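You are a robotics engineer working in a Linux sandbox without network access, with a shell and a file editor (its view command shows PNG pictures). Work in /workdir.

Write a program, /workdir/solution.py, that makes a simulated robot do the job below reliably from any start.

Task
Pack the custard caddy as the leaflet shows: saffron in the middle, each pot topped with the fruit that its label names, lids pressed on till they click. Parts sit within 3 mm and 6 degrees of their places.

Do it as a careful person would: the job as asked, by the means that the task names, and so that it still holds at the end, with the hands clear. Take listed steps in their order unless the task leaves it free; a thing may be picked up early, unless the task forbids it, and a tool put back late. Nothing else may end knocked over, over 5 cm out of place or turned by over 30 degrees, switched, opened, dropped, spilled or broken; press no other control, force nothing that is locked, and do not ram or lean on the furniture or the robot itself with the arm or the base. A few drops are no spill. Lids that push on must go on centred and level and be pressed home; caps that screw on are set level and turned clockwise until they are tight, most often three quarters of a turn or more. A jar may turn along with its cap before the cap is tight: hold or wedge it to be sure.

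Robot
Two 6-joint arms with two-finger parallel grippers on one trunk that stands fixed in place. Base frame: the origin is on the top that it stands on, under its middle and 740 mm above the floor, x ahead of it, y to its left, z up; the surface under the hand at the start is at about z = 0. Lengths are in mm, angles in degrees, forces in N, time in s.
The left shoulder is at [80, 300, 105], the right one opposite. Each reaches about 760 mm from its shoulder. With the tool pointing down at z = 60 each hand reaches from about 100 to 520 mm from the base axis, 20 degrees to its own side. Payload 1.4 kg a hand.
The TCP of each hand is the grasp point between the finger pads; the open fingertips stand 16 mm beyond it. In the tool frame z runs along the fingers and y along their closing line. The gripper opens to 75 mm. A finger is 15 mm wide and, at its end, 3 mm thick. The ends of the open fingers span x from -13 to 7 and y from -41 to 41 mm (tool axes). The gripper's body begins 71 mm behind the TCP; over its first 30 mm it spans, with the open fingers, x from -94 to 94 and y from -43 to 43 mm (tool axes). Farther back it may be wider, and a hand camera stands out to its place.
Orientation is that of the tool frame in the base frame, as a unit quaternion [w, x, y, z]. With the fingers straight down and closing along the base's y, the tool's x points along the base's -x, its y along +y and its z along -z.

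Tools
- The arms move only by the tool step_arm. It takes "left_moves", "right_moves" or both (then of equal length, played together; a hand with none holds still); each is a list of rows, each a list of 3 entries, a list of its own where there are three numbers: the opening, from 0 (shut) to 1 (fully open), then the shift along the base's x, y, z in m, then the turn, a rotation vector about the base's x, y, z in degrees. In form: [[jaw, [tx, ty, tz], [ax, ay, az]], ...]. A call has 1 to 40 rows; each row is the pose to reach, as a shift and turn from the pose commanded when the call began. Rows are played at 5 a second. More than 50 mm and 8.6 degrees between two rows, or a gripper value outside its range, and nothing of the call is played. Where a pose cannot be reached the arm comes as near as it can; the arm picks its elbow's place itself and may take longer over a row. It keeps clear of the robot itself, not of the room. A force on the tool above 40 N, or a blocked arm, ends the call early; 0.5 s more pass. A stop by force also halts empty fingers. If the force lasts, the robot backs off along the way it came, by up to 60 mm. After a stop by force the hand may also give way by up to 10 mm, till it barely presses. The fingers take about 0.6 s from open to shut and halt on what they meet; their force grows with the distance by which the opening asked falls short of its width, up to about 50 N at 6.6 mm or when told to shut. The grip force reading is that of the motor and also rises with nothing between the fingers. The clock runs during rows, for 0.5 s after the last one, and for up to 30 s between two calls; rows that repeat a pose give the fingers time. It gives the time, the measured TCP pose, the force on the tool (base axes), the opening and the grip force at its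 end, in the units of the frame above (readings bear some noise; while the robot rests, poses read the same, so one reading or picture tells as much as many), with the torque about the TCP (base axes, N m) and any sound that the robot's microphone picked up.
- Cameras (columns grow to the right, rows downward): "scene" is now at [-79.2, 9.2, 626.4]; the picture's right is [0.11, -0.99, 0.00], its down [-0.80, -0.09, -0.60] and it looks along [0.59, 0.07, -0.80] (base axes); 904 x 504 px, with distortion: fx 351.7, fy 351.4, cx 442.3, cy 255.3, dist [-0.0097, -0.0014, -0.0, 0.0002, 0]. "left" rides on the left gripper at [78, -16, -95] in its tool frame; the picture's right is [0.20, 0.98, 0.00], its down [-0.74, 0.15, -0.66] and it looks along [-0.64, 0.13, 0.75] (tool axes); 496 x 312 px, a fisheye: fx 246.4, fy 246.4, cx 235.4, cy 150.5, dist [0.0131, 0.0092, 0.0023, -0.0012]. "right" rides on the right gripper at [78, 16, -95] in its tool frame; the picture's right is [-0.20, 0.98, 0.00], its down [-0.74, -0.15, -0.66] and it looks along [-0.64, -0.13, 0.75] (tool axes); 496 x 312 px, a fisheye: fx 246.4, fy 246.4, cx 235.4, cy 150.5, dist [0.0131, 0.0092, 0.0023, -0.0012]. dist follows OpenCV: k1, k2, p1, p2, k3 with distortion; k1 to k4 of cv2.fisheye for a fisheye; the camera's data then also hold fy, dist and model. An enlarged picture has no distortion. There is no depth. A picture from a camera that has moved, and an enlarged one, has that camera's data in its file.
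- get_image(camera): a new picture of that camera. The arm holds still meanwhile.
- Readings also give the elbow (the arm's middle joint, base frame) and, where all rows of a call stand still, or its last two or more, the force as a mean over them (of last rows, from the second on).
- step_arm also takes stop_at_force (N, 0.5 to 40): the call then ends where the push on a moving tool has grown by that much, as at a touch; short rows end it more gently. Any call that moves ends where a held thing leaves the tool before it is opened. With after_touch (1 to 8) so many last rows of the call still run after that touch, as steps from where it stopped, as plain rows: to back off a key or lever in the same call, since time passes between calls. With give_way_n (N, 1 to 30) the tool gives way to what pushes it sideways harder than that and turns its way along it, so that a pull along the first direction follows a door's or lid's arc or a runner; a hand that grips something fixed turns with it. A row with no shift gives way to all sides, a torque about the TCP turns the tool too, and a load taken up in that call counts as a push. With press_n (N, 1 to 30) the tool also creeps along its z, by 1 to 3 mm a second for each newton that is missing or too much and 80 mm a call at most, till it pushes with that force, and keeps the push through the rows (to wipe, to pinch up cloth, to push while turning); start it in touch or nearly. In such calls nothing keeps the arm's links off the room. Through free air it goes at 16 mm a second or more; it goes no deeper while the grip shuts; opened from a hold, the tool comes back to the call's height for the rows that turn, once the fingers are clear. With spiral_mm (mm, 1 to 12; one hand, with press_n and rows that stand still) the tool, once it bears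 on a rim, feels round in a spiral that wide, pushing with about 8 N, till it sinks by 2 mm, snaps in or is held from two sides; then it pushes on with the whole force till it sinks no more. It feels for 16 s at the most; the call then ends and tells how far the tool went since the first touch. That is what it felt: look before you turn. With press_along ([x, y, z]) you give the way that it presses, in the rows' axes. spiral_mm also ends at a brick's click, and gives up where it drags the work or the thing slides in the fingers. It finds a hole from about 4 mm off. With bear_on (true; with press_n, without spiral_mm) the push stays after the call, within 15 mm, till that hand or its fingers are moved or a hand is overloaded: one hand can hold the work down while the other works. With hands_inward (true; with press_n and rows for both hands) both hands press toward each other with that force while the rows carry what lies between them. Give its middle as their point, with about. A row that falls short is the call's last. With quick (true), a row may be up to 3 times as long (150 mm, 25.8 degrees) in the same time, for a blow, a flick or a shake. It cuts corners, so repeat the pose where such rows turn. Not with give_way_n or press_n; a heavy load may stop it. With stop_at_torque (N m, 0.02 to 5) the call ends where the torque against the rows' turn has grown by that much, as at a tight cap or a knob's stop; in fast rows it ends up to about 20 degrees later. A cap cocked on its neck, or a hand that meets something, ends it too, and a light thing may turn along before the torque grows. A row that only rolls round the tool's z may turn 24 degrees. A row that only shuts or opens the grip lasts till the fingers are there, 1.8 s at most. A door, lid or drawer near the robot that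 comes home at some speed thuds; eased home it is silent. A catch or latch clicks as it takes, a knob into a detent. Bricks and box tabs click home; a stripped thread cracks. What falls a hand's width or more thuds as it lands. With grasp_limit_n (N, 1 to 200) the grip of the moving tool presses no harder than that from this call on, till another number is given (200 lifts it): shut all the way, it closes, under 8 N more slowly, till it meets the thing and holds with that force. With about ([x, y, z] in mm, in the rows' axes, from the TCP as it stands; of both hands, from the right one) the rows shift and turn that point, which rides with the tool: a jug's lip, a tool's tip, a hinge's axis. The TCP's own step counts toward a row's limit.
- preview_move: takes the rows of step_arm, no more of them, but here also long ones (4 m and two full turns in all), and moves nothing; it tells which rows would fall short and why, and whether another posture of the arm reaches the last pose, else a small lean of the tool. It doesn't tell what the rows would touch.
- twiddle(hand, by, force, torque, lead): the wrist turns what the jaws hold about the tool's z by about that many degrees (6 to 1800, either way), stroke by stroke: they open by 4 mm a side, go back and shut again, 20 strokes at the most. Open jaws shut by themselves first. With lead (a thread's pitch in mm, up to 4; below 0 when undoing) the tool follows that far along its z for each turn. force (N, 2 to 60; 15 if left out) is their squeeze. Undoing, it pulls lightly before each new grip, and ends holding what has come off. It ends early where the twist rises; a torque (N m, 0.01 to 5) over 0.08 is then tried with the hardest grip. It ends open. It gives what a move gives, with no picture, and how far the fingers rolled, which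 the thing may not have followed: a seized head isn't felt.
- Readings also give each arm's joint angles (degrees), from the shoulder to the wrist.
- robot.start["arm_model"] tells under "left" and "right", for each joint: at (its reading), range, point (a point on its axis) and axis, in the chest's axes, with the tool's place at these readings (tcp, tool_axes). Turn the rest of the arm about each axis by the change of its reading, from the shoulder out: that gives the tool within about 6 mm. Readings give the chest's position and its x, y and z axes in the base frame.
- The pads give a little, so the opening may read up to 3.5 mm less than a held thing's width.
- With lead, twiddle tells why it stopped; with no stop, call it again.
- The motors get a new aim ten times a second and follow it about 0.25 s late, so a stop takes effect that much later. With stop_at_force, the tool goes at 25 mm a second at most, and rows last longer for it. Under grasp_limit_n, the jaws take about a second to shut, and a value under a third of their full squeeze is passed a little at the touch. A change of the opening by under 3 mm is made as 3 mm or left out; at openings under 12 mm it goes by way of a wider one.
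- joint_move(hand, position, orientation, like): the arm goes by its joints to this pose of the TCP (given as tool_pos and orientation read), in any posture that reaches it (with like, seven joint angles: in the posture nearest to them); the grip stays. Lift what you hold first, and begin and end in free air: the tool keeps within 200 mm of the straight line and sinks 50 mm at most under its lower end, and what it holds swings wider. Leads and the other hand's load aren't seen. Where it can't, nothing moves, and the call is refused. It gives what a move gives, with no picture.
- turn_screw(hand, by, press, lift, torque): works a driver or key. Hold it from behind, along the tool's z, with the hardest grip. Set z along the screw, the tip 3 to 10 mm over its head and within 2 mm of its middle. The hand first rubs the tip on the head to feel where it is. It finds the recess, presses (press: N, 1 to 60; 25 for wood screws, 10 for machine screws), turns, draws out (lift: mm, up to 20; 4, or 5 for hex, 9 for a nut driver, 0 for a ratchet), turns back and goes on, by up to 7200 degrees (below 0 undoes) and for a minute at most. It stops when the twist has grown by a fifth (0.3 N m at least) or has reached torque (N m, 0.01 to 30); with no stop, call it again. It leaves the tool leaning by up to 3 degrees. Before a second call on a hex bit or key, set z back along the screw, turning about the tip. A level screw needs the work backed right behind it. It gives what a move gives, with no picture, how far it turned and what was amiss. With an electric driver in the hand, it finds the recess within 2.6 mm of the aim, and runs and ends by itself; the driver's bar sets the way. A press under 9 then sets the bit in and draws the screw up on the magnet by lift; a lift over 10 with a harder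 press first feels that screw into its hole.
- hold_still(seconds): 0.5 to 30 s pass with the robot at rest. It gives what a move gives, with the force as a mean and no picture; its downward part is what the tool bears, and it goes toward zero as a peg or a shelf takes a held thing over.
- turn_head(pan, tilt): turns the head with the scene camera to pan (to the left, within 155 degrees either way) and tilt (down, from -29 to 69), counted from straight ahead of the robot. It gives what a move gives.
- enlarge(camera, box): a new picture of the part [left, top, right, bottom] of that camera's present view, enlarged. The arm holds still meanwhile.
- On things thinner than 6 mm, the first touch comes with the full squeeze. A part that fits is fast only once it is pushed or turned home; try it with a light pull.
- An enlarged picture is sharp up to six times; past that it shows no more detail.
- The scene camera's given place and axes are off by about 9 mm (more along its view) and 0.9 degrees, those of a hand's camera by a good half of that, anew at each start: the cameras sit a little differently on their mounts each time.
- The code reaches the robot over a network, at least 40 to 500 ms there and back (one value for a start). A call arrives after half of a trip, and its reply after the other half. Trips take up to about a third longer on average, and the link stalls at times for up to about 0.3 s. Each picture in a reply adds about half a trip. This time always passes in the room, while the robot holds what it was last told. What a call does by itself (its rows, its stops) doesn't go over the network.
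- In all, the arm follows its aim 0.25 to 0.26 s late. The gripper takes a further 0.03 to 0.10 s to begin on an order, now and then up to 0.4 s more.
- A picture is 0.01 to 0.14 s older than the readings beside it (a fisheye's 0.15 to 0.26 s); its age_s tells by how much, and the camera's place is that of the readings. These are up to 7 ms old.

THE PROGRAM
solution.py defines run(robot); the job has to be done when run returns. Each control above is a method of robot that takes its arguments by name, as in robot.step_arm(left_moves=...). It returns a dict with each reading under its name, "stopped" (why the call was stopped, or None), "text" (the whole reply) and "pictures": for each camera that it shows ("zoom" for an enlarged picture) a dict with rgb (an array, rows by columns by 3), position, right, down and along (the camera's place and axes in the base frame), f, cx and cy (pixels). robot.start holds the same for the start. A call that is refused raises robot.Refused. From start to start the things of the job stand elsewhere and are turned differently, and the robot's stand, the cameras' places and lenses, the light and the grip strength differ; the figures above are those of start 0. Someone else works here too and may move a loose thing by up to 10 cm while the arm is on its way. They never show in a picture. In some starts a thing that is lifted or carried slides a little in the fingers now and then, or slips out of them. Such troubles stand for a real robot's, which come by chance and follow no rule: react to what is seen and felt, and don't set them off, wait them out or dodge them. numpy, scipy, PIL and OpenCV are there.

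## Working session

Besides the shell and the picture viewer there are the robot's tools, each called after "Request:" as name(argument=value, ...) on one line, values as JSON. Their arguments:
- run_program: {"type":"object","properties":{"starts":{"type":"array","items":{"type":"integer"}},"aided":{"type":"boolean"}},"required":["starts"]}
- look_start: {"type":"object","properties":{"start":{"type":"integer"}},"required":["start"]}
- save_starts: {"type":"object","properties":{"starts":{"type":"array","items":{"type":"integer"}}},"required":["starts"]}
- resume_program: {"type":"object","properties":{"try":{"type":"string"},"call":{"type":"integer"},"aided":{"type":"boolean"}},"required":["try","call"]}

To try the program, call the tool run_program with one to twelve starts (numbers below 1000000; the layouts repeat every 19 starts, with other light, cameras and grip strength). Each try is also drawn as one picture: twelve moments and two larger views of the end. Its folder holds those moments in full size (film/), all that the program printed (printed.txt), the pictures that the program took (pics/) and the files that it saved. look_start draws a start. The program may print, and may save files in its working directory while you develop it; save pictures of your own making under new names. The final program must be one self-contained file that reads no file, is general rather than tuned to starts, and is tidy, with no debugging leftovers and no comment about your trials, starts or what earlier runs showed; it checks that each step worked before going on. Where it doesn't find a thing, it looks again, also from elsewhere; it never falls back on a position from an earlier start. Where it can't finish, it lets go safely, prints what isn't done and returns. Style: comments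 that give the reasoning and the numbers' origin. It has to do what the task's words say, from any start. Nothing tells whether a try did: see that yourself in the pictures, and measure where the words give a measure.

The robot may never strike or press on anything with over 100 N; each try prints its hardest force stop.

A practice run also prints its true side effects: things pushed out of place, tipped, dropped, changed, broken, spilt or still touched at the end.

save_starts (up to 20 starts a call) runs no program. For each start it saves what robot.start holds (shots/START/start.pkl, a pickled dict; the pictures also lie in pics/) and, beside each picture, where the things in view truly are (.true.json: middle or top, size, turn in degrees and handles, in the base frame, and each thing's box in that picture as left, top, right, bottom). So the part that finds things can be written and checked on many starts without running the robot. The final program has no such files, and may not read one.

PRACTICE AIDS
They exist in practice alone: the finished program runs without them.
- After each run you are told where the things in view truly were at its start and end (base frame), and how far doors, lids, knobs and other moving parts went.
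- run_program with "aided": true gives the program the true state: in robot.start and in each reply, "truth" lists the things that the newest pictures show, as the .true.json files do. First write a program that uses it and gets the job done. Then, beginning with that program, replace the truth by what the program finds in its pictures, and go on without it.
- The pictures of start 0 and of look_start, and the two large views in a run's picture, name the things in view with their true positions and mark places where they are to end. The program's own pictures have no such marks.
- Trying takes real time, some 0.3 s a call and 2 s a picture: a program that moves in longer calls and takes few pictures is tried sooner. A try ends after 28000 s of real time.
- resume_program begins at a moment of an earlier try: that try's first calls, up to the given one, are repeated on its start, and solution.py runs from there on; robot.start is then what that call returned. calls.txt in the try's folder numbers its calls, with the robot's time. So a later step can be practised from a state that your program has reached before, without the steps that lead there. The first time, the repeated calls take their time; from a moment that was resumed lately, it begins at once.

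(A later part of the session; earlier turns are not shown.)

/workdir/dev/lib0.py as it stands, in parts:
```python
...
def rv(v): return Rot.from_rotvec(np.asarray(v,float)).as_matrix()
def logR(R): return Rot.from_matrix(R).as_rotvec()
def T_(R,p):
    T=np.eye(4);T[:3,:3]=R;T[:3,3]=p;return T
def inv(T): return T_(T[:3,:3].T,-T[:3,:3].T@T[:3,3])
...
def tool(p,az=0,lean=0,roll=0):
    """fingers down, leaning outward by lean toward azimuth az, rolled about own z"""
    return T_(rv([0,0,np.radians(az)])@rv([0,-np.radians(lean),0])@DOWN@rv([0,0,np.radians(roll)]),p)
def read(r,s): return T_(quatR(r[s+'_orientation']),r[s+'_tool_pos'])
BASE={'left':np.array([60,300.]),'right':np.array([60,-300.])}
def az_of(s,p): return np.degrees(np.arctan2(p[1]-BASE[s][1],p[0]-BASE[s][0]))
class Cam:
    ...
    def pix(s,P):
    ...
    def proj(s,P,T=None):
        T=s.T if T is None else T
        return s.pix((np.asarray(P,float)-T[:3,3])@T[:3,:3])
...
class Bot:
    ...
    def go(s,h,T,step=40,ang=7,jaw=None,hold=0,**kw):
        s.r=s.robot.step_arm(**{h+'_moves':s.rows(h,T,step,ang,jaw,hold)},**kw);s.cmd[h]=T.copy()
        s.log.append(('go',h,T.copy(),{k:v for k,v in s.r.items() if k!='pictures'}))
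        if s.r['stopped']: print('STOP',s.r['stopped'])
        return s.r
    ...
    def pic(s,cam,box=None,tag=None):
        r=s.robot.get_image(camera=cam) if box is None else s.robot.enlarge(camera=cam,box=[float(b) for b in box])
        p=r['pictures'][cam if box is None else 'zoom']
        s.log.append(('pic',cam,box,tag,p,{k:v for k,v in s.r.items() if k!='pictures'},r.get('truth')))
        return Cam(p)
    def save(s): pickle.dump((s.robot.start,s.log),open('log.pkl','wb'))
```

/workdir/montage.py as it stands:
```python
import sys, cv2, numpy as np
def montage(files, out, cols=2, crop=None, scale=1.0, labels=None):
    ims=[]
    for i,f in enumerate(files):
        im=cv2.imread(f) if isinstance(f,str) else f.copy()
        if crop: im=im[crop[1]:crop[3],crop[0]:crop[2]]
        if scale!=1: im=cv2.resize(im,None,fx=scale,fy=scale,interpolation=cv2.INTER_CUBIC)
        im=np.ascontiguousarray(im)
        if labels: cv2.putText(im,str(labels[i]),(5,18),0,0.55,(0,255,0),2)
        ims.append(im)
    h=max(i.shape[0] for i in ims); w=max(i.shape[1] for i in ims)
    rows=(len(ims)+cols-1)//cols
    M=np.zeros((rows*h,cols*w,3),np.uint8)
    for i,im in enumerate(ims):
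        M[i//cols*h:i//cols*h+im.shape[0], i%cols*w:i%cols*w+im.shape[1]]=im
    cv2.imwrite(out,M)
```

View /workdir/tmp/a.png

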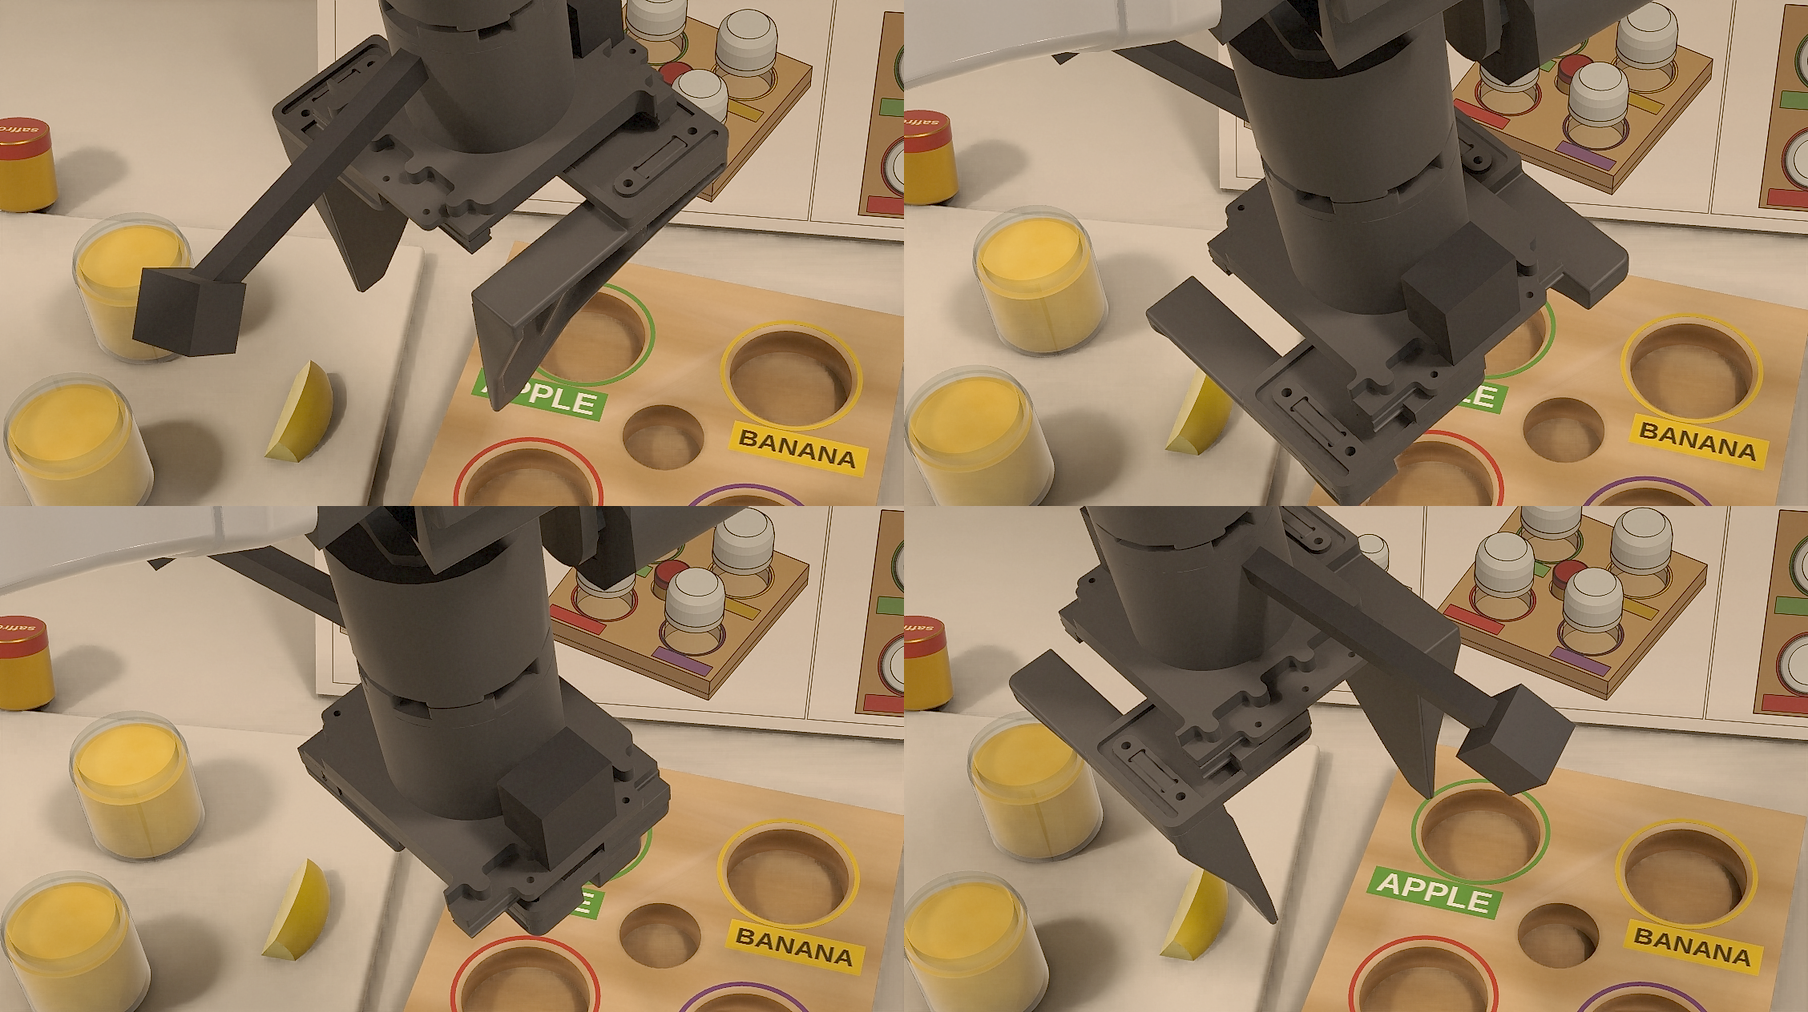

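View /workdir/tmp/b.png

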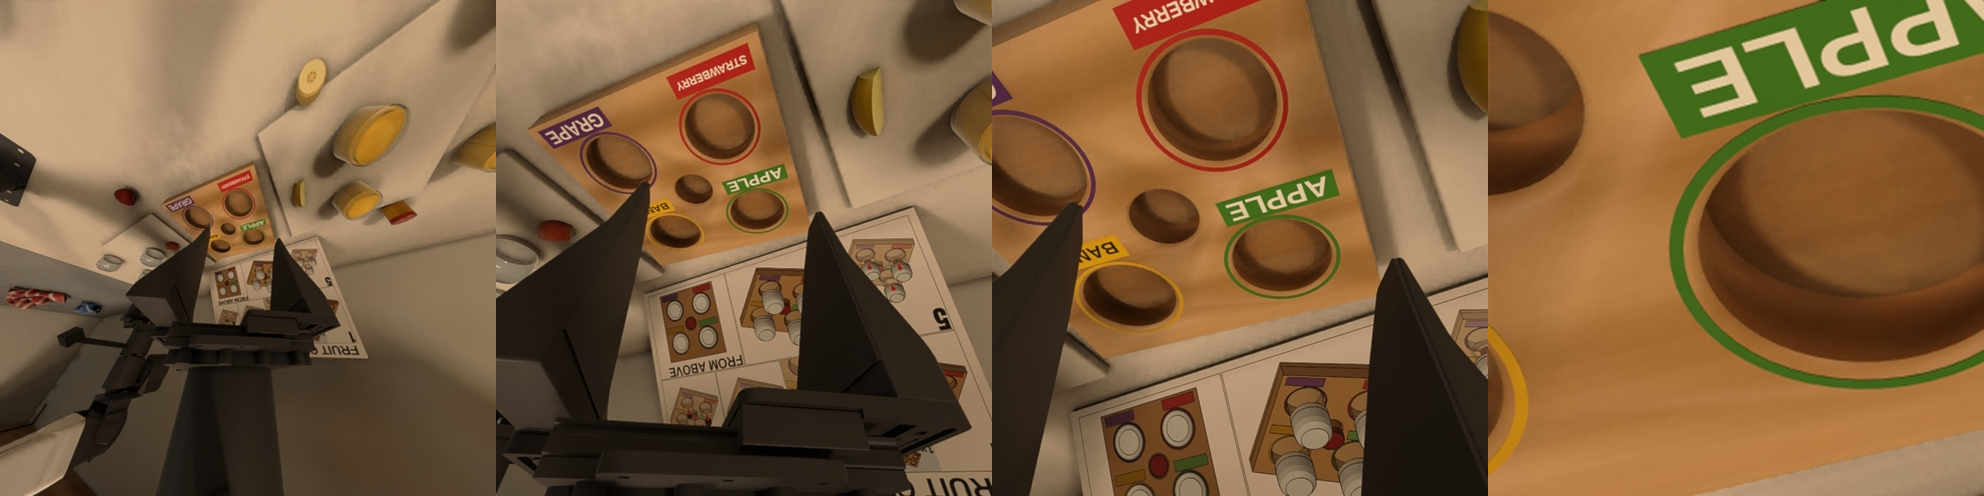

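```bash
cd /workdir
cat > solution.py <<'E'
import sys;sys.path.insert(0,'/workdir/dev')
from lib0 import *
def run(robot):
    b=Bot(robot);rng=np.random.default_rng(1)
    cad=np.array([t for t in robot.start['truth'] if 'caddy' in t['name']][0]['centre']);cad[2]=29
    sc=Cam(robot.start['pictures']['scene'])
    def cbox(cam,P,m=4):
        u=cam.proj(P);return [*(u.min(0)-m),*(u.max(0)+m)]
    corners=cad+np.array([[a,c,0] for a in (-115,115) for c in (-115,115)])
    b.pic('scene',cbox(sc,corners),'caddy')
    for h,sg in (('left',1),('right',-1)):
        hc=Cam(robot.start['pictures'][h]);M=inv(read(robot.start,h))@hc.T
        home=tool([380,280*sg,190],0,20)
        b.go(h,home)
        for k in range(22):
            while True:
                p=cad+[rng.uniform(-120,70),sg*rng.uniform(-70,170),rng.uniform(60,170)]
                d=np.linalg.norm(p[:2]-BASE[h]);lean=rng.uniform(0,40);roll=rng.uniform(-60,60)
                T=tool(p,az_of(h,p)+rng.uniform(-15,15),lean,roll)
                W=T[:3,3]-T[:3,:3]@[44,0,166.3]
                c=(inv(T@M)@np.r_[cad,1])[:3]
                if np.degrees(np.arccos(c[2]/np.linalg.norm(c)))>33 or c[1]/c[2]>0.15 or (T@M)[2,3]<130 or p[2]<120: continue
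                rows=b.rows(h,T)
                if 'short' not in robot.preview_move(**{h+'_moves':rows})['text'].replace('no row','x').split('would fall')[-1][:7]: break
            b.go(h,T,hold=2,jaw=[1,.75,.4,0][k%4])
            hc.T=read(b.r,h)@M
            bx=np.clip(cbox(hc,corners),[60,0,60,0],[430,280,430,280])
            b.pic(h,bx,'caddy')
        b.go(h,home,jaw=1)
        b.go(h,tool([330,420*sg,190],25*sg,20))
    b.save()
E
```

```text
(no output)
```

Request:
run_program(starts=[0,8], aided=true)

```text
start 0: the program ran to its end; ended at 126 s after 147 calls; force stops 0; side effects: none; picture: runs/006_start0/film.png
truly, at the start (base frame, mm): custard caddy middle [363.0, 12.0, 15.0], turned -98.0 degrees; saffron tin middle [507.0, 365.0, 24.0], turned 95.0 degrees; custard pot middle [252.0, 399.0, 37.0], turned -126.0 degrees; custard pot middle [318.0, 271.0, 37.0], turned 90.0 degrees; custard pot middle [428.0, 454.0, 27.0], turned 8.0 degrees; custard pot middle [418.0, 271.0, 37.0], turned 90.0 degrees; ripe strawberry middle [203.0, -130.0, 14.0], turned 112.0 degrees; seedless grape middle [500.0, -259.0, 11.0], turned -29.0 degrees; apple piece middle [344.0, -179.0, 21.0], turned 54.0 degrees; banana slice middle [239.0, 218.0, 14.0], turned 165.0 degrees; dome lid middle [345.0, -267.0, 32.0], turned -3.0 degrees; dome lid middle [298.0, -455.0, 22.0], turned 41.0 degrees; dome lid middle [418.0, -261.0, 32.0], turned 89.0 degrees; dome lid middle [420.0, -441.0, 22.0], turned 89.0 degrees; pot board middle [368.0, 275.0, 5.0], turned -90.0 degrees; lid board middle [368.0, -264.0, 5.0], turned -91.0 degrees
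truly, at the end (base frame, mm): custard caddy middle [363.0, 12.0, 15.0], turned -98.0 degrees; saffron tin middle [507.0, 365.0, 24.0], turned 95.0 degrees; custard pot middle [252.0, 399.0, 37.0], turned -126.0 degrees; custard pot middle [318.0, 271.0, 37.0], turned 90.0 degrees; custard pot middle [428.0, 454.0, 27.0], turned 8.0 degrees; custard pot middle [418.0, 271.0, 37.0], turned 90.0 degrees; ripe strawberry middle [203.0, -130.0, 14.0], turned 112.0 degrees; seedless grape middle [500.0, -259.0, 11.0], turned -29.0 degrees; apple piece middle [344.0, -179.0, 21.0], turned 54.0 degrees; banana slice middle [239.0, 218.0, 14.0], turned 165.0 degrees; dome lid middle [345.0, -267.0, 32.0], turned -3.0 degrees; dome lid middle [298.0, -455.0, 22.0], turned 41.0 degrees; dome lid middle [418.0, -261.0, 32.0], turned 89.0 degrees; dome lid middle [420.0, -441.0, 22.0], turned 89.0 degrees; pot board middle [368.0, 275.0, 5.0], turned -90.0 degrees; lid board middle [368.0, -264.0, 5.0], turned -91.0 degrees

start 8: the program ran to its end; ended at 120 s after 145 calls; force stops 0; side effects: none; picture: runs/006_start8/film.png
truly, at the start (base frame, mm): custard caddy middle [363.0, -29.0, 15.0], turned 1.0 degrees; saffron tin middle [509.0, 297.0, 20.0], turned -161.0 degrees; custard pot middle [447.0, 157.0, 37.0], turned 18.0 degrees; custard pot middle [318.0, 254.0, 37.0], turned 87.0 degrees; custard pot middle [286.0, 382.0, 37.0], turned -11.0 degrees; custard pot middle [418.0, 249.0, 37.0], turned 87.0 degrees; ripe strawberry middle [288.0, -235.0, 24.0], turned 90.0 degrees; seedless grape middle [500.0, -413.0, 11.0], turned 84.0 degrees; apple piece middle [413.0, -386.0, 21.0], turned -88.0 degrees; banana slice middle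 [234.0, 219.0, 13.0], turned -95.0 degrees; dome lid middle [318.0, -321.0, 32.0], turned 90.0 degrees; dome lid middle [287.0, -420.0, 32.0], turned 175.0 degrees; dome lid middle [395.0, -315.0, 32.0], turned 7.0 degrees; dome lid middle [202.0, -189.0, 22.0], turned -160.0 degrees; pot board middle [368.0, 256.0, 5.0], turned -93.0 degrees; lid board middle [368.0, -325.0, 5.0], turned -90.0 degrees
truly, at the end (base frame, mm): custard caddy middle [363.0, -29.0, 15.0], turned 1.0 degrees; saffron tin middle [509.0, 297.0, 20.0], turned -161.0 degrees; custard pot middle [447.0, 157.0, 37.0], turned 18.0 degrees; custard pot middle [318.0, 254.0, 37.0], turned 87.0 degrees; custard pot middle [286.0, 382.0, 37.0], turned -11.0 degrees; custard pot middle [418.0, 249.0, 37.0], turned 87.0 degrees; ripe strawberry middle [288.0, -235.0, 24.0], turned 90.0 degrees; seedless grape middle [500.0, -413.0, 11.0], turned 84.0 degrees; apple piece middle [413.0, -386.0, 21.0], turned -88.0 degrees; banana slice middle [234.0, 219.0, 13.0], turned -95.0 degrees; dome lid middle [318.0, -321.0, 32.0], turned 90.0 degrees; dome lid middle [287.0, -420.0, 32.0], turned 175.0 degrees; dome lid middle [395.0, -315.0, 32.0], turned 7.0 degrees; dome lid middle [202.0, -189.0, 22.0], turned -160.0 degrees; lid board middle [368.0, -325.0, 5.0], turned -90.0 degrees; pot board middle [368.0, 256.0, 5.0], turned -93.0 degrees
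```

```bash
cd /workdir; cat > dev/rect.py <<'E'
import sys;sys.path.insert(0,'/workdir/dev')
from lib0 import *
st,log=pickle.load(open('/workdir/runs/006_start8/log.pkl','rb'))
pics=[l for l in log if l[0]=='pic']
c=Cam(pics[0][4])
T=T_(rv([0,0,np.radians(1)]),[363,-29,29])
g=np.stack(np.meshgrid(np.arange(-125,125,.25),-np.arange(-125,125,.25)),-1)
P=np.concatenate([g,0*g[...,:1]],-1)@T[:3,:3].T+T[:3,3]
u=c.proj(P).astype(np.float32)
im=cv2.remap(c.rgb,u[...,0],u[...,1],cv2.INTER_CUBIC)
cv2.imwrite('/workdir/tmp/a.png',im[...,::-1])
sys.path.insert(0,'/workdir')
from montage import montage
montage([p[4]['rgb'][...,::-1] for p in pics[1:45:2]],'/workdir/tmp/b.png',cols=8,scale=.45)
E
python3 dev/rect.py
```

```text
(no output)
```

View /workdir/tmp/a.png

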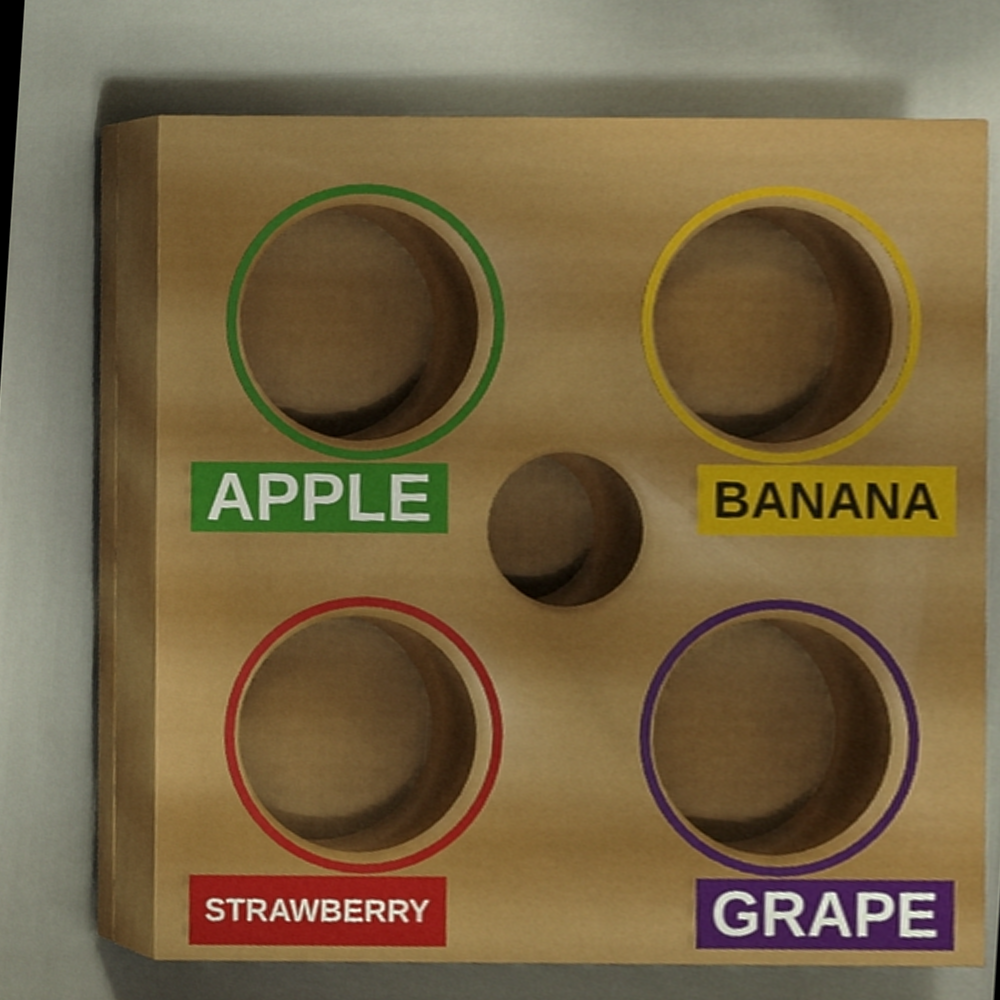

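View /workdir/tmp/b.png

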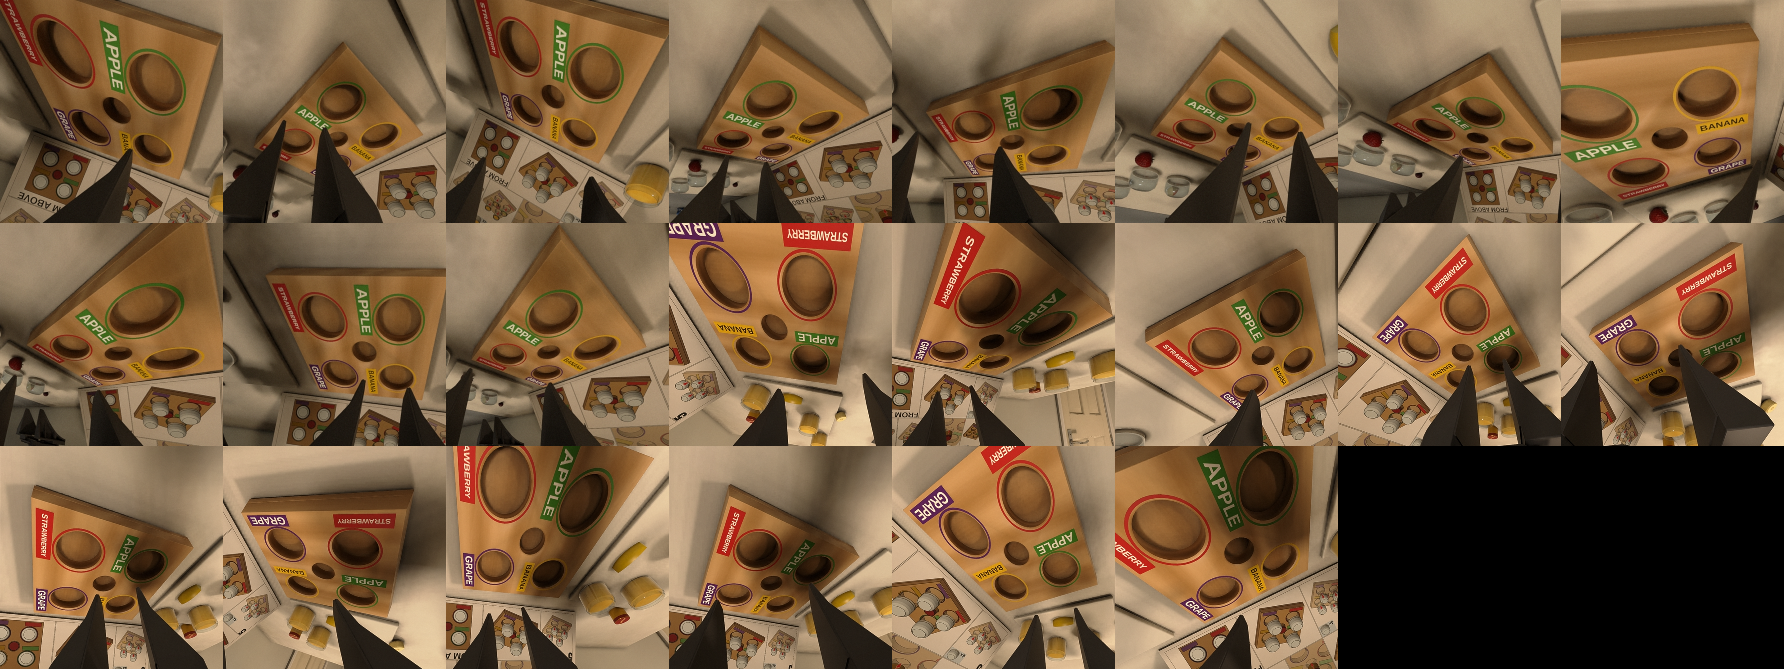

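```bash
cd /workdir; cat > dev/eng0.py <<'E'
from lib0 import *
from scipy.optimize import least_squares
from scipy.ndimage import gaussian_filter1d
def logim(c,s=0.7):
    if not hasattr(c,'L'): c.L=np.log(cv2.GaussianBlur(c.rgb.astype(np.float32),(0,0),s)+10)
    return c.L
def tw(x): return T_(rv(x[3:6]),x[:3])
def app(T,P): return P@T[:3,:3].T+T[:3,3]
def circle(c,r,z,n,C,k=0):
    a=(np.arange(n)+.5)*2*np.pi/n;A=np.c_[np.cos(a),np.sin(a),0*a]
    return np.c_[A*r+[c[0],c[1],z],np.c_[-A[:,1],A[:,0],0*a],A,np.tile(C,(n,1)),np.full(n,k)]
def line(p,q,A,n,C,k=0):
    p=np.array(p,float);q=np.array(q,float);t=(np.arange(n)+1)/(n+1)
    return np.c_[p+t[:,None]*(q-p),np.tile((q-p)/np.linalg.norm(q-p),(n,1)),np.tile(A,(n,1)),np.tile(C,(n,1)),np.full(n,k)]
def rect(x0,x1,y0,y1,z,nx,ny,C,k=0):
    return np.r_[line((x0,y0,z),(x1,y0,z),(0,-1,0),nx,C,k),line((x0,y1,z),(x1,y1,z),(0,1,0),nx,C,k),line((x0,y0,z),(x0,y1,z),(-1,0,0),ny,C,k),line((x1,y0,z),(x1,y1,z),(1,0,0),ny,C,k)]
def geom(c,Tcm,E):
    P=app(Tcm,E[:,:3]);u=c.pix(P);R=Tcm[:3,:3]
    t=c.pix(P+.05*E[:,3:6]@R.T)-u;t/=np.linalg.norm(t,axis=1,keepdims=True)+1e-12
    n=np.c_[-t[:,1],t[:,0]];n*=np.sign(np.sum(n*(c.pix(P+.05*E[:,6:9]@R.T)-u),1))[:,None]
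    h,w=c.rgb.shape[:2]
    ok=(P[:,2]>10)&(u[:,0]>3)&(u[:,0]<w-4)&(u[:,1]>3)&(u[:,1]<h-4)
    return P,u,n,t,ok
def profiles(c,u,n,t,R,step=1.):
    s=np.arange(-R-1,R+2)*step;o=0
    for k in (-1.5,0,1.5):
        g=(u[:,None]+s[None,:,None]*n[:,None]+k*t[:,None]).astype(np.float32)
        o=o+cv2.remap(logim(c),g[...,0],g[...,1],cv2.INTER_LINEAR,borderMode=cv2.BORDER_REPLICATE)/3
    return o
def resp(p,C):
    d=p[:,2:]-p[:,:-2];m=np.linalg.norm(C,axis=1);uC=C/np.maximum(m,1e-6)[:,None]
    a=np.einsum('nsk,nk->ns',d,uC);tot=np.linalg.norm(d,axis=2)
    return np.where(m[:,None]>1e-6,np.maximum(0,a-.7*np.sqrt(np.maximum(tot**2-a*a,0))),tot)
def peaks(e,R,sig):
    s=np.arange(-R,R+1);w=e*np.exp(-.5*(s/sig)**2)
    pk=np.zeros_like(e,bool);pk[:,1:-1]=(e[:,1:-1]>=e[:,:-2])&(e[:,1:-1]>e[:,2:])
    j=np.clip(np.argmax(w*pk,1),1,2*R-1);i=np.arange(len(e));a,b,c_=e[i,j-1],e[i,j],e[i,j+1]
    return s[j]+np.clip(.5*(a-c_)/np.minimum(a-2*b+c_,-1e-9),-.5,.5),b*pk[i,j]
def jac(c,Tcm,E,u,n,f,N,eps):
    return np.stack([np.sum((c.pix(app(f(np.eye(N)[k]*eps[k]),E[:,:3]))-u)*n,1)/eps[k] for k in range(N)],1)
rng=np.random.default_rng(0)
def search(c,Tcm,E,sig,R=40):
    """camera-frame twist search"""
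    P,u,n,t,ok=geom(c,Tcm,E);E=E[ok];u=u[ok];n=n[ok];t=t[ok]
    J=jac(c,Tcm,E,u,n,lambda x:tw(x)@Tcm,6,[.1]*3+[1e-3]*3)
    e=np.tanh(resp(profiles(c,u,n,t,R),E[:,9:12])/.12)
    mu=np.zeros(6);L=np.diag(sig);i=np.arange(len(e))
    for it,bl in enumerate((4,3,2.5,2,1.5,1)):
        eb=gaussian_filter1d(e,bl,axis=1)*bl;X=mu+rng.standard_normal((1500,6))@L.T;X[0]=mu
        S=eb[i,np.clip(np.rint(X@J.T).astype(int)+R,0,2*R)].sum(1)
        top=X[np.argsort(-S)[:40]];mu=top[:10].mean(0);L=np.linalg.cholesky(np.cov((top-mu).T)*1.3+np.diag(sig)**2*1e-4)
    return tw(mu)@Tcm
def match(c,Tcm,E,R,sig,thr=.04):
    P,u,n,t,ok=geom(c,Tcm,E)
    s,a=peaks(resp(profiles(c,u,n,t,R),E[:,9:12]),R,sig)
    return u+s[:,None]*n,n,ok&(a>thr)
def refine(c,Tcm,E,sched=((8,4),(6,2.5),(4,1.5),(3,1))):
    for R,sig in sched:
        v,n,ok=match(c,Tcm,E,R,sig)
        f=lambda x:np.sum((c.pix(app(tw(x)@Tcm,E[ok,:3]))-v[ok])*n[ok],1)
        r=least_squares(f,np.zeros(6),loss='cauchy',f_scale=sig/3,x_scale=[1]*3+[.01]*3);Tcm=tw(r.x)@Tcm
    return Tcm,np.median(abs(r.fun)),(abs(r.fun)<.7).sum()
def draw(c,Tcm,E,im=None,col=(0,255,255)):
    im=np.ascontiguousarray(c.rgb[...,::-1]).copy() if im is None else im
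    P,u,n,t,ok=geom(c,Tcm,E)
    for p in u[ok]: cv2.circle(im,tuple(np.rint(p*8).astype(int)),6,col,-1,cv2.LINE_AA,3)
    return im
WELLS=[(-50,50),(50,50),(-50,-50),(50,-50)]
INK=np.array([[-.75,0,-.5],[.15,.2,-.9],[-.05,-1.1,-.6],[-.65,-1.0,.15]])
G0=dict(w=50,ro=33.5,ri=31,rw=28.6,rm=18.7,zt=27.5,zr=29,zl=29,lx=60.5,lw=31,ly=42.5,lh=8.5,y0=-105,y1=100)
def caddy(g):
    o=[]
    for k,((x,y),C) in enumerate(zip(WELLS,INK)):
        x=x/50*g['w'];y=y/50*g['w']
        o+=[circle((x,y),g['ro'],g['zr'],32,-C,k),circle((x,y),g['ri'],g['zr'],32,C,k),circle((x,y),g['rw'],g['zt'],32,[.5,.5,.4],4)]
        lx=np.sign(x)*g['lx'];o.append(rect(lx-g['lw'],lx+g['lw'],y-g['ly']-g['lh'],y-g['ly']+g['lh'],g['zl'],8,3,-C,5+k))
    o+=[circle((0,0),g['rm'],g['zt'],24,[.5,.5,.4],9),rect(-100,100,g['y0'],g['y1'],g['zt'],16,16,[0,0,0],10)]
    return np.concatenate(o)
E
cat > dev/cad1.py <<'E'
import sys;sys.path[:0]=['/workdir/dev','/workdir']
from eng0 import *
from montage import montage
E=caddy(G0);out={}
for s,cp,yaw in ((0,[363,12],-98),(8,[363,-29],1)):
    st,log=pickle.load(open(f'/workdir/runs/006_start{s}/log.pkl','rb'))
    Tw=T_(rv([0,0,np.radians(yaw)]),[*cp,0])@T_(np.eye(3),[0,2.5,0]);ims=[];out[s]=[];last={}
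    for l in log:
        if l[0]!='pic': continue
        c=Cam(l[4]);T0=inv(c.T)@Tw;best=None
        for rep in range(3):
            T=last.get(l[1],np.eye(4))@T0 if rep<2 else T0
            for sg,R in (([8]*3+[.05]*3,60),([3]*3+[.015]*3,25)): T=search(c,T,E,np.array(sg),R)
            r=refine(c,T,E)
            if best is None or r[2]>best[2]: best=r
        T,m,n=best
        D=T@inv(T0)
        if n>250: last[l[1]]=D
        out[s].append((l[1],l[4],l[5],T,n,Tw));ims.append(draw(c,T,E)[:496,:496])
        Tc=Tw@inv(T)
        if len(ims)%4==1: print(s,l[1],n,round(m,2),(Tc[:3,3]-c.T[:3,3]).round(1),np.degrees(logR(Tc[:3,:3]@c.T[:3,:3].T)).round(2))
    print([o[4] for o in out[s]])
montage(ims[1:45:6],'/workdir/tmp/a.png',cols=4,scale=.8)
pickle.dump(out,open('/workdir/tmp/cad1.pkl','wb'))
E
time python3 dev/cad1.py
```

```text
0 scene 388 0.49 [ -0.4  -7.9 -13.5] [-0.07  0.15  0.67]
0 left 304 0.44 [ 4.2  4.9 -8.2] [2.01 1.08 1.54]
0 left 305 0.44 [ 5.1  3.3 -2. ] [1.97 1.18 1.24]
0 left 362 0.43 [ 4.3  1.9 -1.6] [1.86 0.78 1.53]
0 left 320 0.42 [ 5.9  3.9 -6.3] [2.49 0.64 1.9 ]
0 left 357 0.38 [ 7.4  4.8 -5.5] [ 2.71 -0.24  1.68]
0 right 384 0.34 [-4.  -5.4  7.8] [ 2.19 -0.7   0.67]
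0 right 390 0.27 [ 1.2 -3.7  6.7] [ 2.26 -0.62 -0.02]
0 right 393 0.32 [-5.8 -7.2  6.8] [ 2.03 -0.95  0.15]
0 right 414 0.26 [-6.1 -7.2  7.4] [ 1.99 -1.29  0.41]
0 right 414 0.3 [ 1.8 -2.7  7.2] [ 2.2  -0.49  0.16]
0 right 387 0.34 [ 0.1 -4.7 10.4] [ 2.28 -1.36  0.86]
[np.int64(388), np.int64(295), np.int64(384), np.int64(294), np.int64(304), np.int64(331), np.int64(322), np.int64(288), np.int64(305), np.int64(340), np.int64(283), np.int64(290), np.int64(362), np.int64(268), np.int64(369), np.int64(306), np.int64(320), np.int64(310), np.int64(347), np.int64(369), np.int64(357), np.int64(323), np.int64(329), np.int64(388), np.int64(384), np.int64(383), np.int64(417), np.int64(382), np.int64(390), np.int64(401), np.int64(389), np.int64(426), np.int64(393), np.int64(388), np.int64(395), np.int64(353), np.int64(414), np.int64(409), np.int64(361), np.int64(417), np.int64(414), np.int64(369), np.int64(394), np.int64(363), np.int64(387)]
8 scene 383 0.52 [  1.    3.6 -16.4] [0.21 0.41 0.36]
8 left 334 0.46 [ -9.  -10.7  -0.8] [-1.91 -3.63  0.3 ]
8 left 335 0.43 [-8.3 -9.6 -5.2] [-1.72 -3.55  0.28]
8 left 345 0.42 [-9.6 -8.  -5.6] [-2.06 -3.04  0.31]
8 left 328 0.45 [ -8.9 -11.2  -4.5] [-2.32 -3.35  0.71]
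8 left 356 0.47 [ -9.9 -11.5  -7.2] [-2.71 -2.7   0.5 ]
8 right 363 0.46 [-11.    0.7   1.4] [ 1.58 -0.36 -2.16]
8 right 350 0.39 [-9.4  1.3  2.6] [ 1.52 -0.12 -2.11]
8 right 417 0.34 [-6.5  2.3  1.8] [ 1.23 -0.86 -2.69]
8 right 286 0.53 [-8.1  0.8  2.5] [ 1.82 -0.67 -2.35]
8 right 384 0.33 [-10.5  -1.    1.6] [ 1.15 -0.48 -2.69]
8 right 350 0.44 [-9.3 -2.7  1.4] [ 1.89  0.17 -1.9 ]
[np.int64(383), np.int64(316), np.int64(362), np.int64(293), np.int64(334), np.int64(334), np.int64(326), np.int64(307), np.int64(335), np.int64(313), np.int64(292), np.int64(323), np.int64(345), np.int64(286), np.int64(366), np.int64(301), np.int64(328), np.int64(333), np.int64(364), np.int64(361), np.int64(356), np.int64(343), np.int64(357), np.int64(365), np.int64(363), np.int64(329), np.int64(404), np.int64(418), np.int64(350), np.int64(391), np.int64(404), np.int64(379), np.int64(417), np.int64(402), np.int64(395), np.int64(349), np.int64(286), np.int64(400), np.int64(382), np.int64(383), np.int64(384), np.int64(375), np.int64(359), np.int64(349), np.int64(350)]
real	0m40.884s
user	1m17.172s
sys	0m3.351s
```

View /workdir/tmp/a.png

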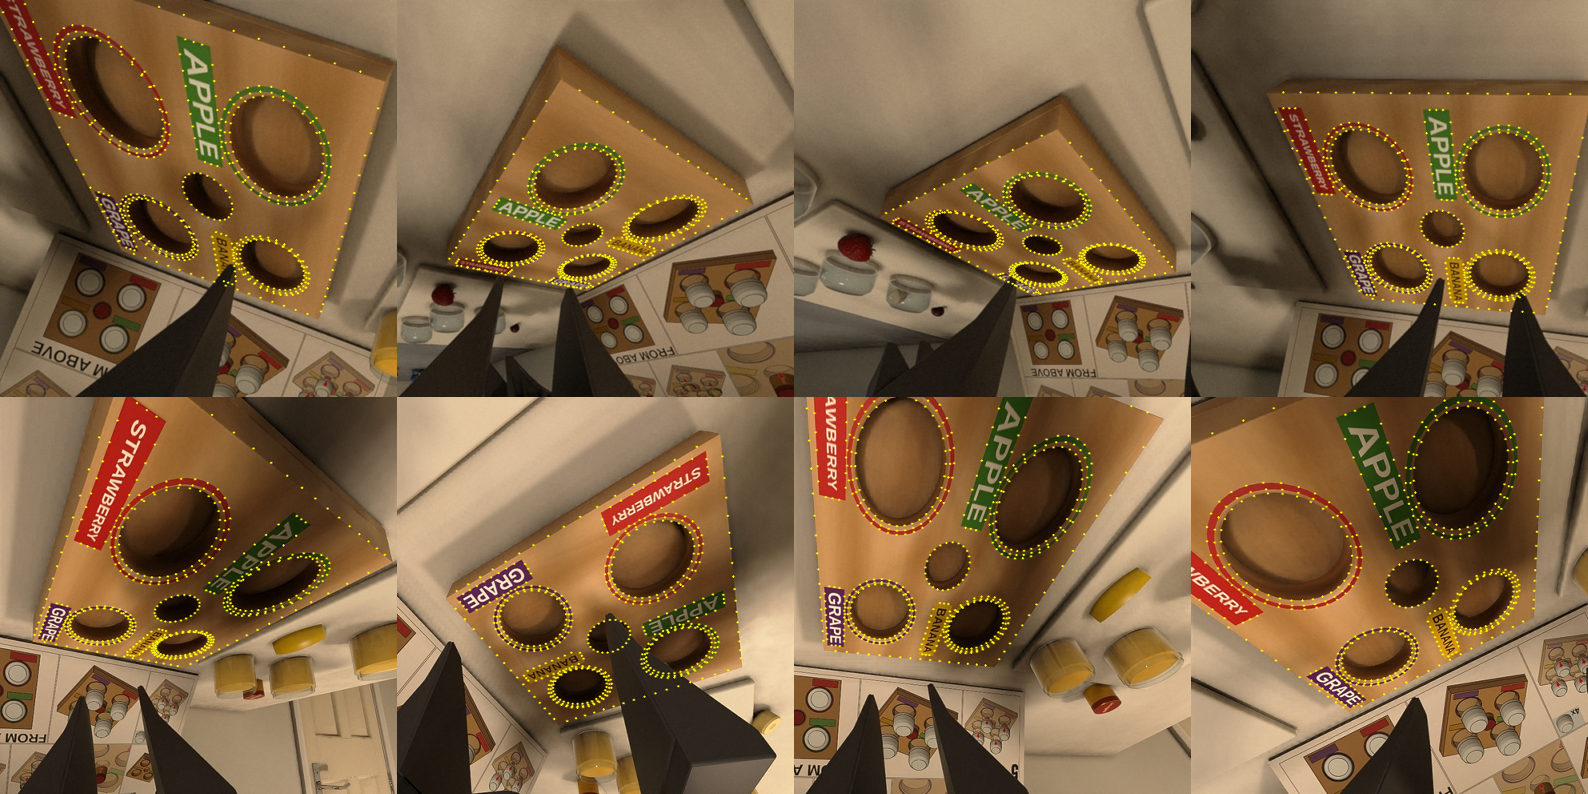

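```bash
cd /workdir; export OMP_NUM_THREADS=1 OPENBLAS_NUM_THREADS=1; cat > dev/cad2.py <<'E'
import sys;sys.path[:0]=['/workdir/dev','/workdir']
from eng0 import *
out=pickle.load(open('/workdir/tmp/cad1.pkl','rb'))
V=[[s,o[0],Cam(o[1]),o[3],o] for s in out for o in out[s]]
keys=[k for k in G0 if k not in('zr',)];g=dict(G0)
cams=sorted({(v[0],v[1]) for v in V});K={c:np.zeros(3) for c in cams}
useK=len(sys.argv)>1
def pix(c,P,k):
    a=P[:,:2]/P[:,2:];return np.c_[c.cx+c.f*(a[:,0]*(1+k[0])+k[1]),c.cy+c.f*(a[:,1]*(1+k[0])+k[2])]
for it in range(6):
    E=caddy(g);dE=[caddy({**g,k:g[k]+.01}) for k in keys];N=len(keys)+3*len(cams)
    H=np.zeros((N,N));b=np.zeros(N);st=[];res=[]
    for v in V:
        c=v[2];T=v[3];k=K[v[0],v[1]];c.pix=lambda P,c=c,k=k:pix(c,P,k)
        T=refine(c,T,E,((4,1.5),))[0];v[3]=T
        q,n,ok=match(c,T,E,4,1.5);q=q[ok];n=n[ok]
        f=lambda T,E,k:np.sum((pix(c,app(T,E[ok,:3]),k)-q)*n,1)
        r=f(T,E,k);w=1/(1+(r/.4)**2);res.append(np.c_[r,E[ok,12]])
        Jp=np.stack([(f(tw(e*1e-4)@T,E,k)-r)/1e-4 for e in np.eye(6)],1)
        Jg=np.zeros((len(r),N));Jg[:,:len(keys)]=np.stack([(f(T,e,k)-r)/.01 for e in dE],1)
        j=len(keys)+3*cams.index((v[0],v[1]))
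        if useK: Jg[:,j:j+3]=np.stack([(f(T,E,k+e*1e-4)-r)/1e-4 for e in np.eye(3)],1)
        A=np.linalg.solve(Jp.T@(w[:,None]*Jp),Jp.T@(w[:,None]*Jg));Jg=Jg-Jp@A
        H+=Jg.T@(w[:,None]*Jg);b+=Jg.T@(w*r)
    H[0,0]+=1e9;H+=np.diag([1e-3]*len(keys)+[1e3]*(3*len(cams)))
    x=-np.linalg.solve(H,b)
    for i,k in enumerate(keys): g[k]+=x[i]
    for i,c in enumerate(cams): K[c]=K[c]+x[len(keys)+3*i:][:3]
    res=np.concatenate(res)
print({k:round(float(v),2) for k,v in g.items()},np.median(abs(res[:,0])))
print([(int(k),round(np.median(abs(res[res[:,1]==k,0])),2)) for k in np.unique(res[:,1])])
print({c:K[c].round(4) for c in cams})
pickle.dump([(v[0],v[1],v[4][1],v[4][2],v[3],v[4][5]) for v in V],open('/workdir/tmp/cad2%s.pkl'%('k' if useK else ''),'wb'))
E
(python3 dev/cad2.py > tmp/o1 & python3 dev/cad2.py k > tmp/o2; wait); cat tmp/o1 tmp/o2
```

```text
{'w': 50.0, 'ro': 33.44, 'ri': 31.2, 'rw': 28.56, 'rm': 18.53, 'zt': 27.0, 'zr': 29.0, 'zl': 29.23, 'lx': 61.04, 'lw': 30.73, 'ly': 42.5, 'lh': 8.25, 'y0': -104.59, 'y1': 101.07} 0.21401817508822246
[(0, np.float64(0.19)), (1, np.float64(0.87)), (2, np.float64(0.14)), (3, np.float64(0.19)), (4, np.float64(0.16)), (5, np.float64(0.12)), (6, np.float64(0.59)), (7, np.float64(0.14)), (8, np.float64(0.18)), (9, np.float64(0.13)), (10, np.float64(1.07))]
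{(0, 'left'): array([0., 0., 0.]), (0, 'right'): array([0., 0., 0.]), (0, 'scene'): array([0., 0., 0.]), (8, 'left'): array([0., 0., 0.]), (8, 'right'): array([0., 0., 0.]), (8, 'scene'): array([0., 0., 0.])}
{'w': 50.0, 'ro': 33.44, 'ri': 31.2, 'rw': 28.55, 'rm': 18.53, 'zt': 27.01, 'zr': 29.0, 'zl': 29.23, 'lx': 61.04, 'lw': 30.73, 'ly': 42.5, 'lh': 8.25, 'y0': -104.59, 'y1': 101.08} 0.21600695900478017
[(0, np.float64(0.19)), (1, np.float64(0.88)), (2, np.float64(0.15)), (3, np.float64(0.19)), (4, np.float64(0.16)), (5, np.float64(0.12)), (6, np.float64(0.59)), (7, np.float64(0.14)), (8, np.float64(0.19)), (9, np.float64(0.13)), (10, np.float64(1.05))]
{(0, 'left'): array([-0.0017, -0.0017, -0.0033]), (0, 'right'): array([ 0.0016, -0.0008,  0.0002]), (0, 'scene'): array([ 0.0074, -0.0191,  0.0048]), (8, 'left'): array([-0.0006, -0.0015, -0.0015]), (8, 'right'): array([-0.0005,  0.    , -0.0009]), (8, 'scene'): array([ 0.008 , -0.0163,  0.0033])}
```

```bash
cd /workdir; export OMP_NUM_THREADS=1 OPENBLAS_NUM_THREADS=1; cat > dev/cad3.py <<'E'
import sys;sys.path[:0]=['/workdir/dev','/workdir']
from eng0 import *
from montage import montage
V=pickle.load(open('/workdir/tmp/cad2.pkl','rb'))
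g=np.stack(np.meshgrid(np.arange(-112,112,.25),-np.arange(-112,112,.25)),-1)
ims=[]
for z in (27,29):
    S=[]
    for v in V[1:45:2]+V[46::2]:
        c=Cam(v[2]);P=np.concatenate([g,z+0*g[...,:1]],-1);Pc=app(v[4],P);u=c.pix(Pc).astype(np.float32)
        im=cv2.remap(c.rgb.astype(np.float32),u[...,0],u[...,1],cv2.INTER_LINEAR,borderValue=(np.nan,)*3);S.append(im.astype(np.float16))
    S=np.stack(S);M=np.concatenate([np.nanmedian(S[:,i:i+64].astype(np.float32),0) for i in range(0,896,64)]);ims.append(M)
L=np.log(ims[1]+10)
def at(x,y): return L[int((112-y)*4),int((x+112)*4)]
for (x,y) in WELLS:
    sx=np.sign(x);print((at(sx*61,y-49.5)-at(sx*61,y-53)).round(2),(at(x+32.3*sx,y)-at(x+36*sx,y)).round(2))
L0=np.log(ims[0]+10)
for name,p in (('x',np.nanmedian(L0[100:800],0)),('y',np.nanmedian(L0[:,100:800],1)[::-1])):
    d=np.linalg.norm(p[2:]-p[:-2],axis=1);xs=np.arange(-112,112,.25)[1:-1]+(0.25 if name=='y' else 0)
    print(name,xs[np.argmax(d[:80])],xs[-80:][np.argmax(d[-80:])],d[:80].max(),d[-80:].max())
montage([np.nan_to_num(i)[...,::-1].astype(np.uint8) for i in ims],'/workdir/tmp/a.png',scale=.8)
E
python3 dev/cad3.py 2>/dev/null
```

```text
[-0.79 -0.2  -0.8 ] [-0.69 -0.27 -0.73]
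[ 0.13  0.13 -0.93] [ 0.14  0.17 -0.09]
[-0.11 -1.08 -0.91] [-0.1  -0.9  -0.84]
[-0.69 -0.97 -0.13] [-0.62 -0.92 -0.36]
x -99.25 99.25 0.18198496 0.060813658
y -100.0 101.0 0.36545175 0.05966385
```

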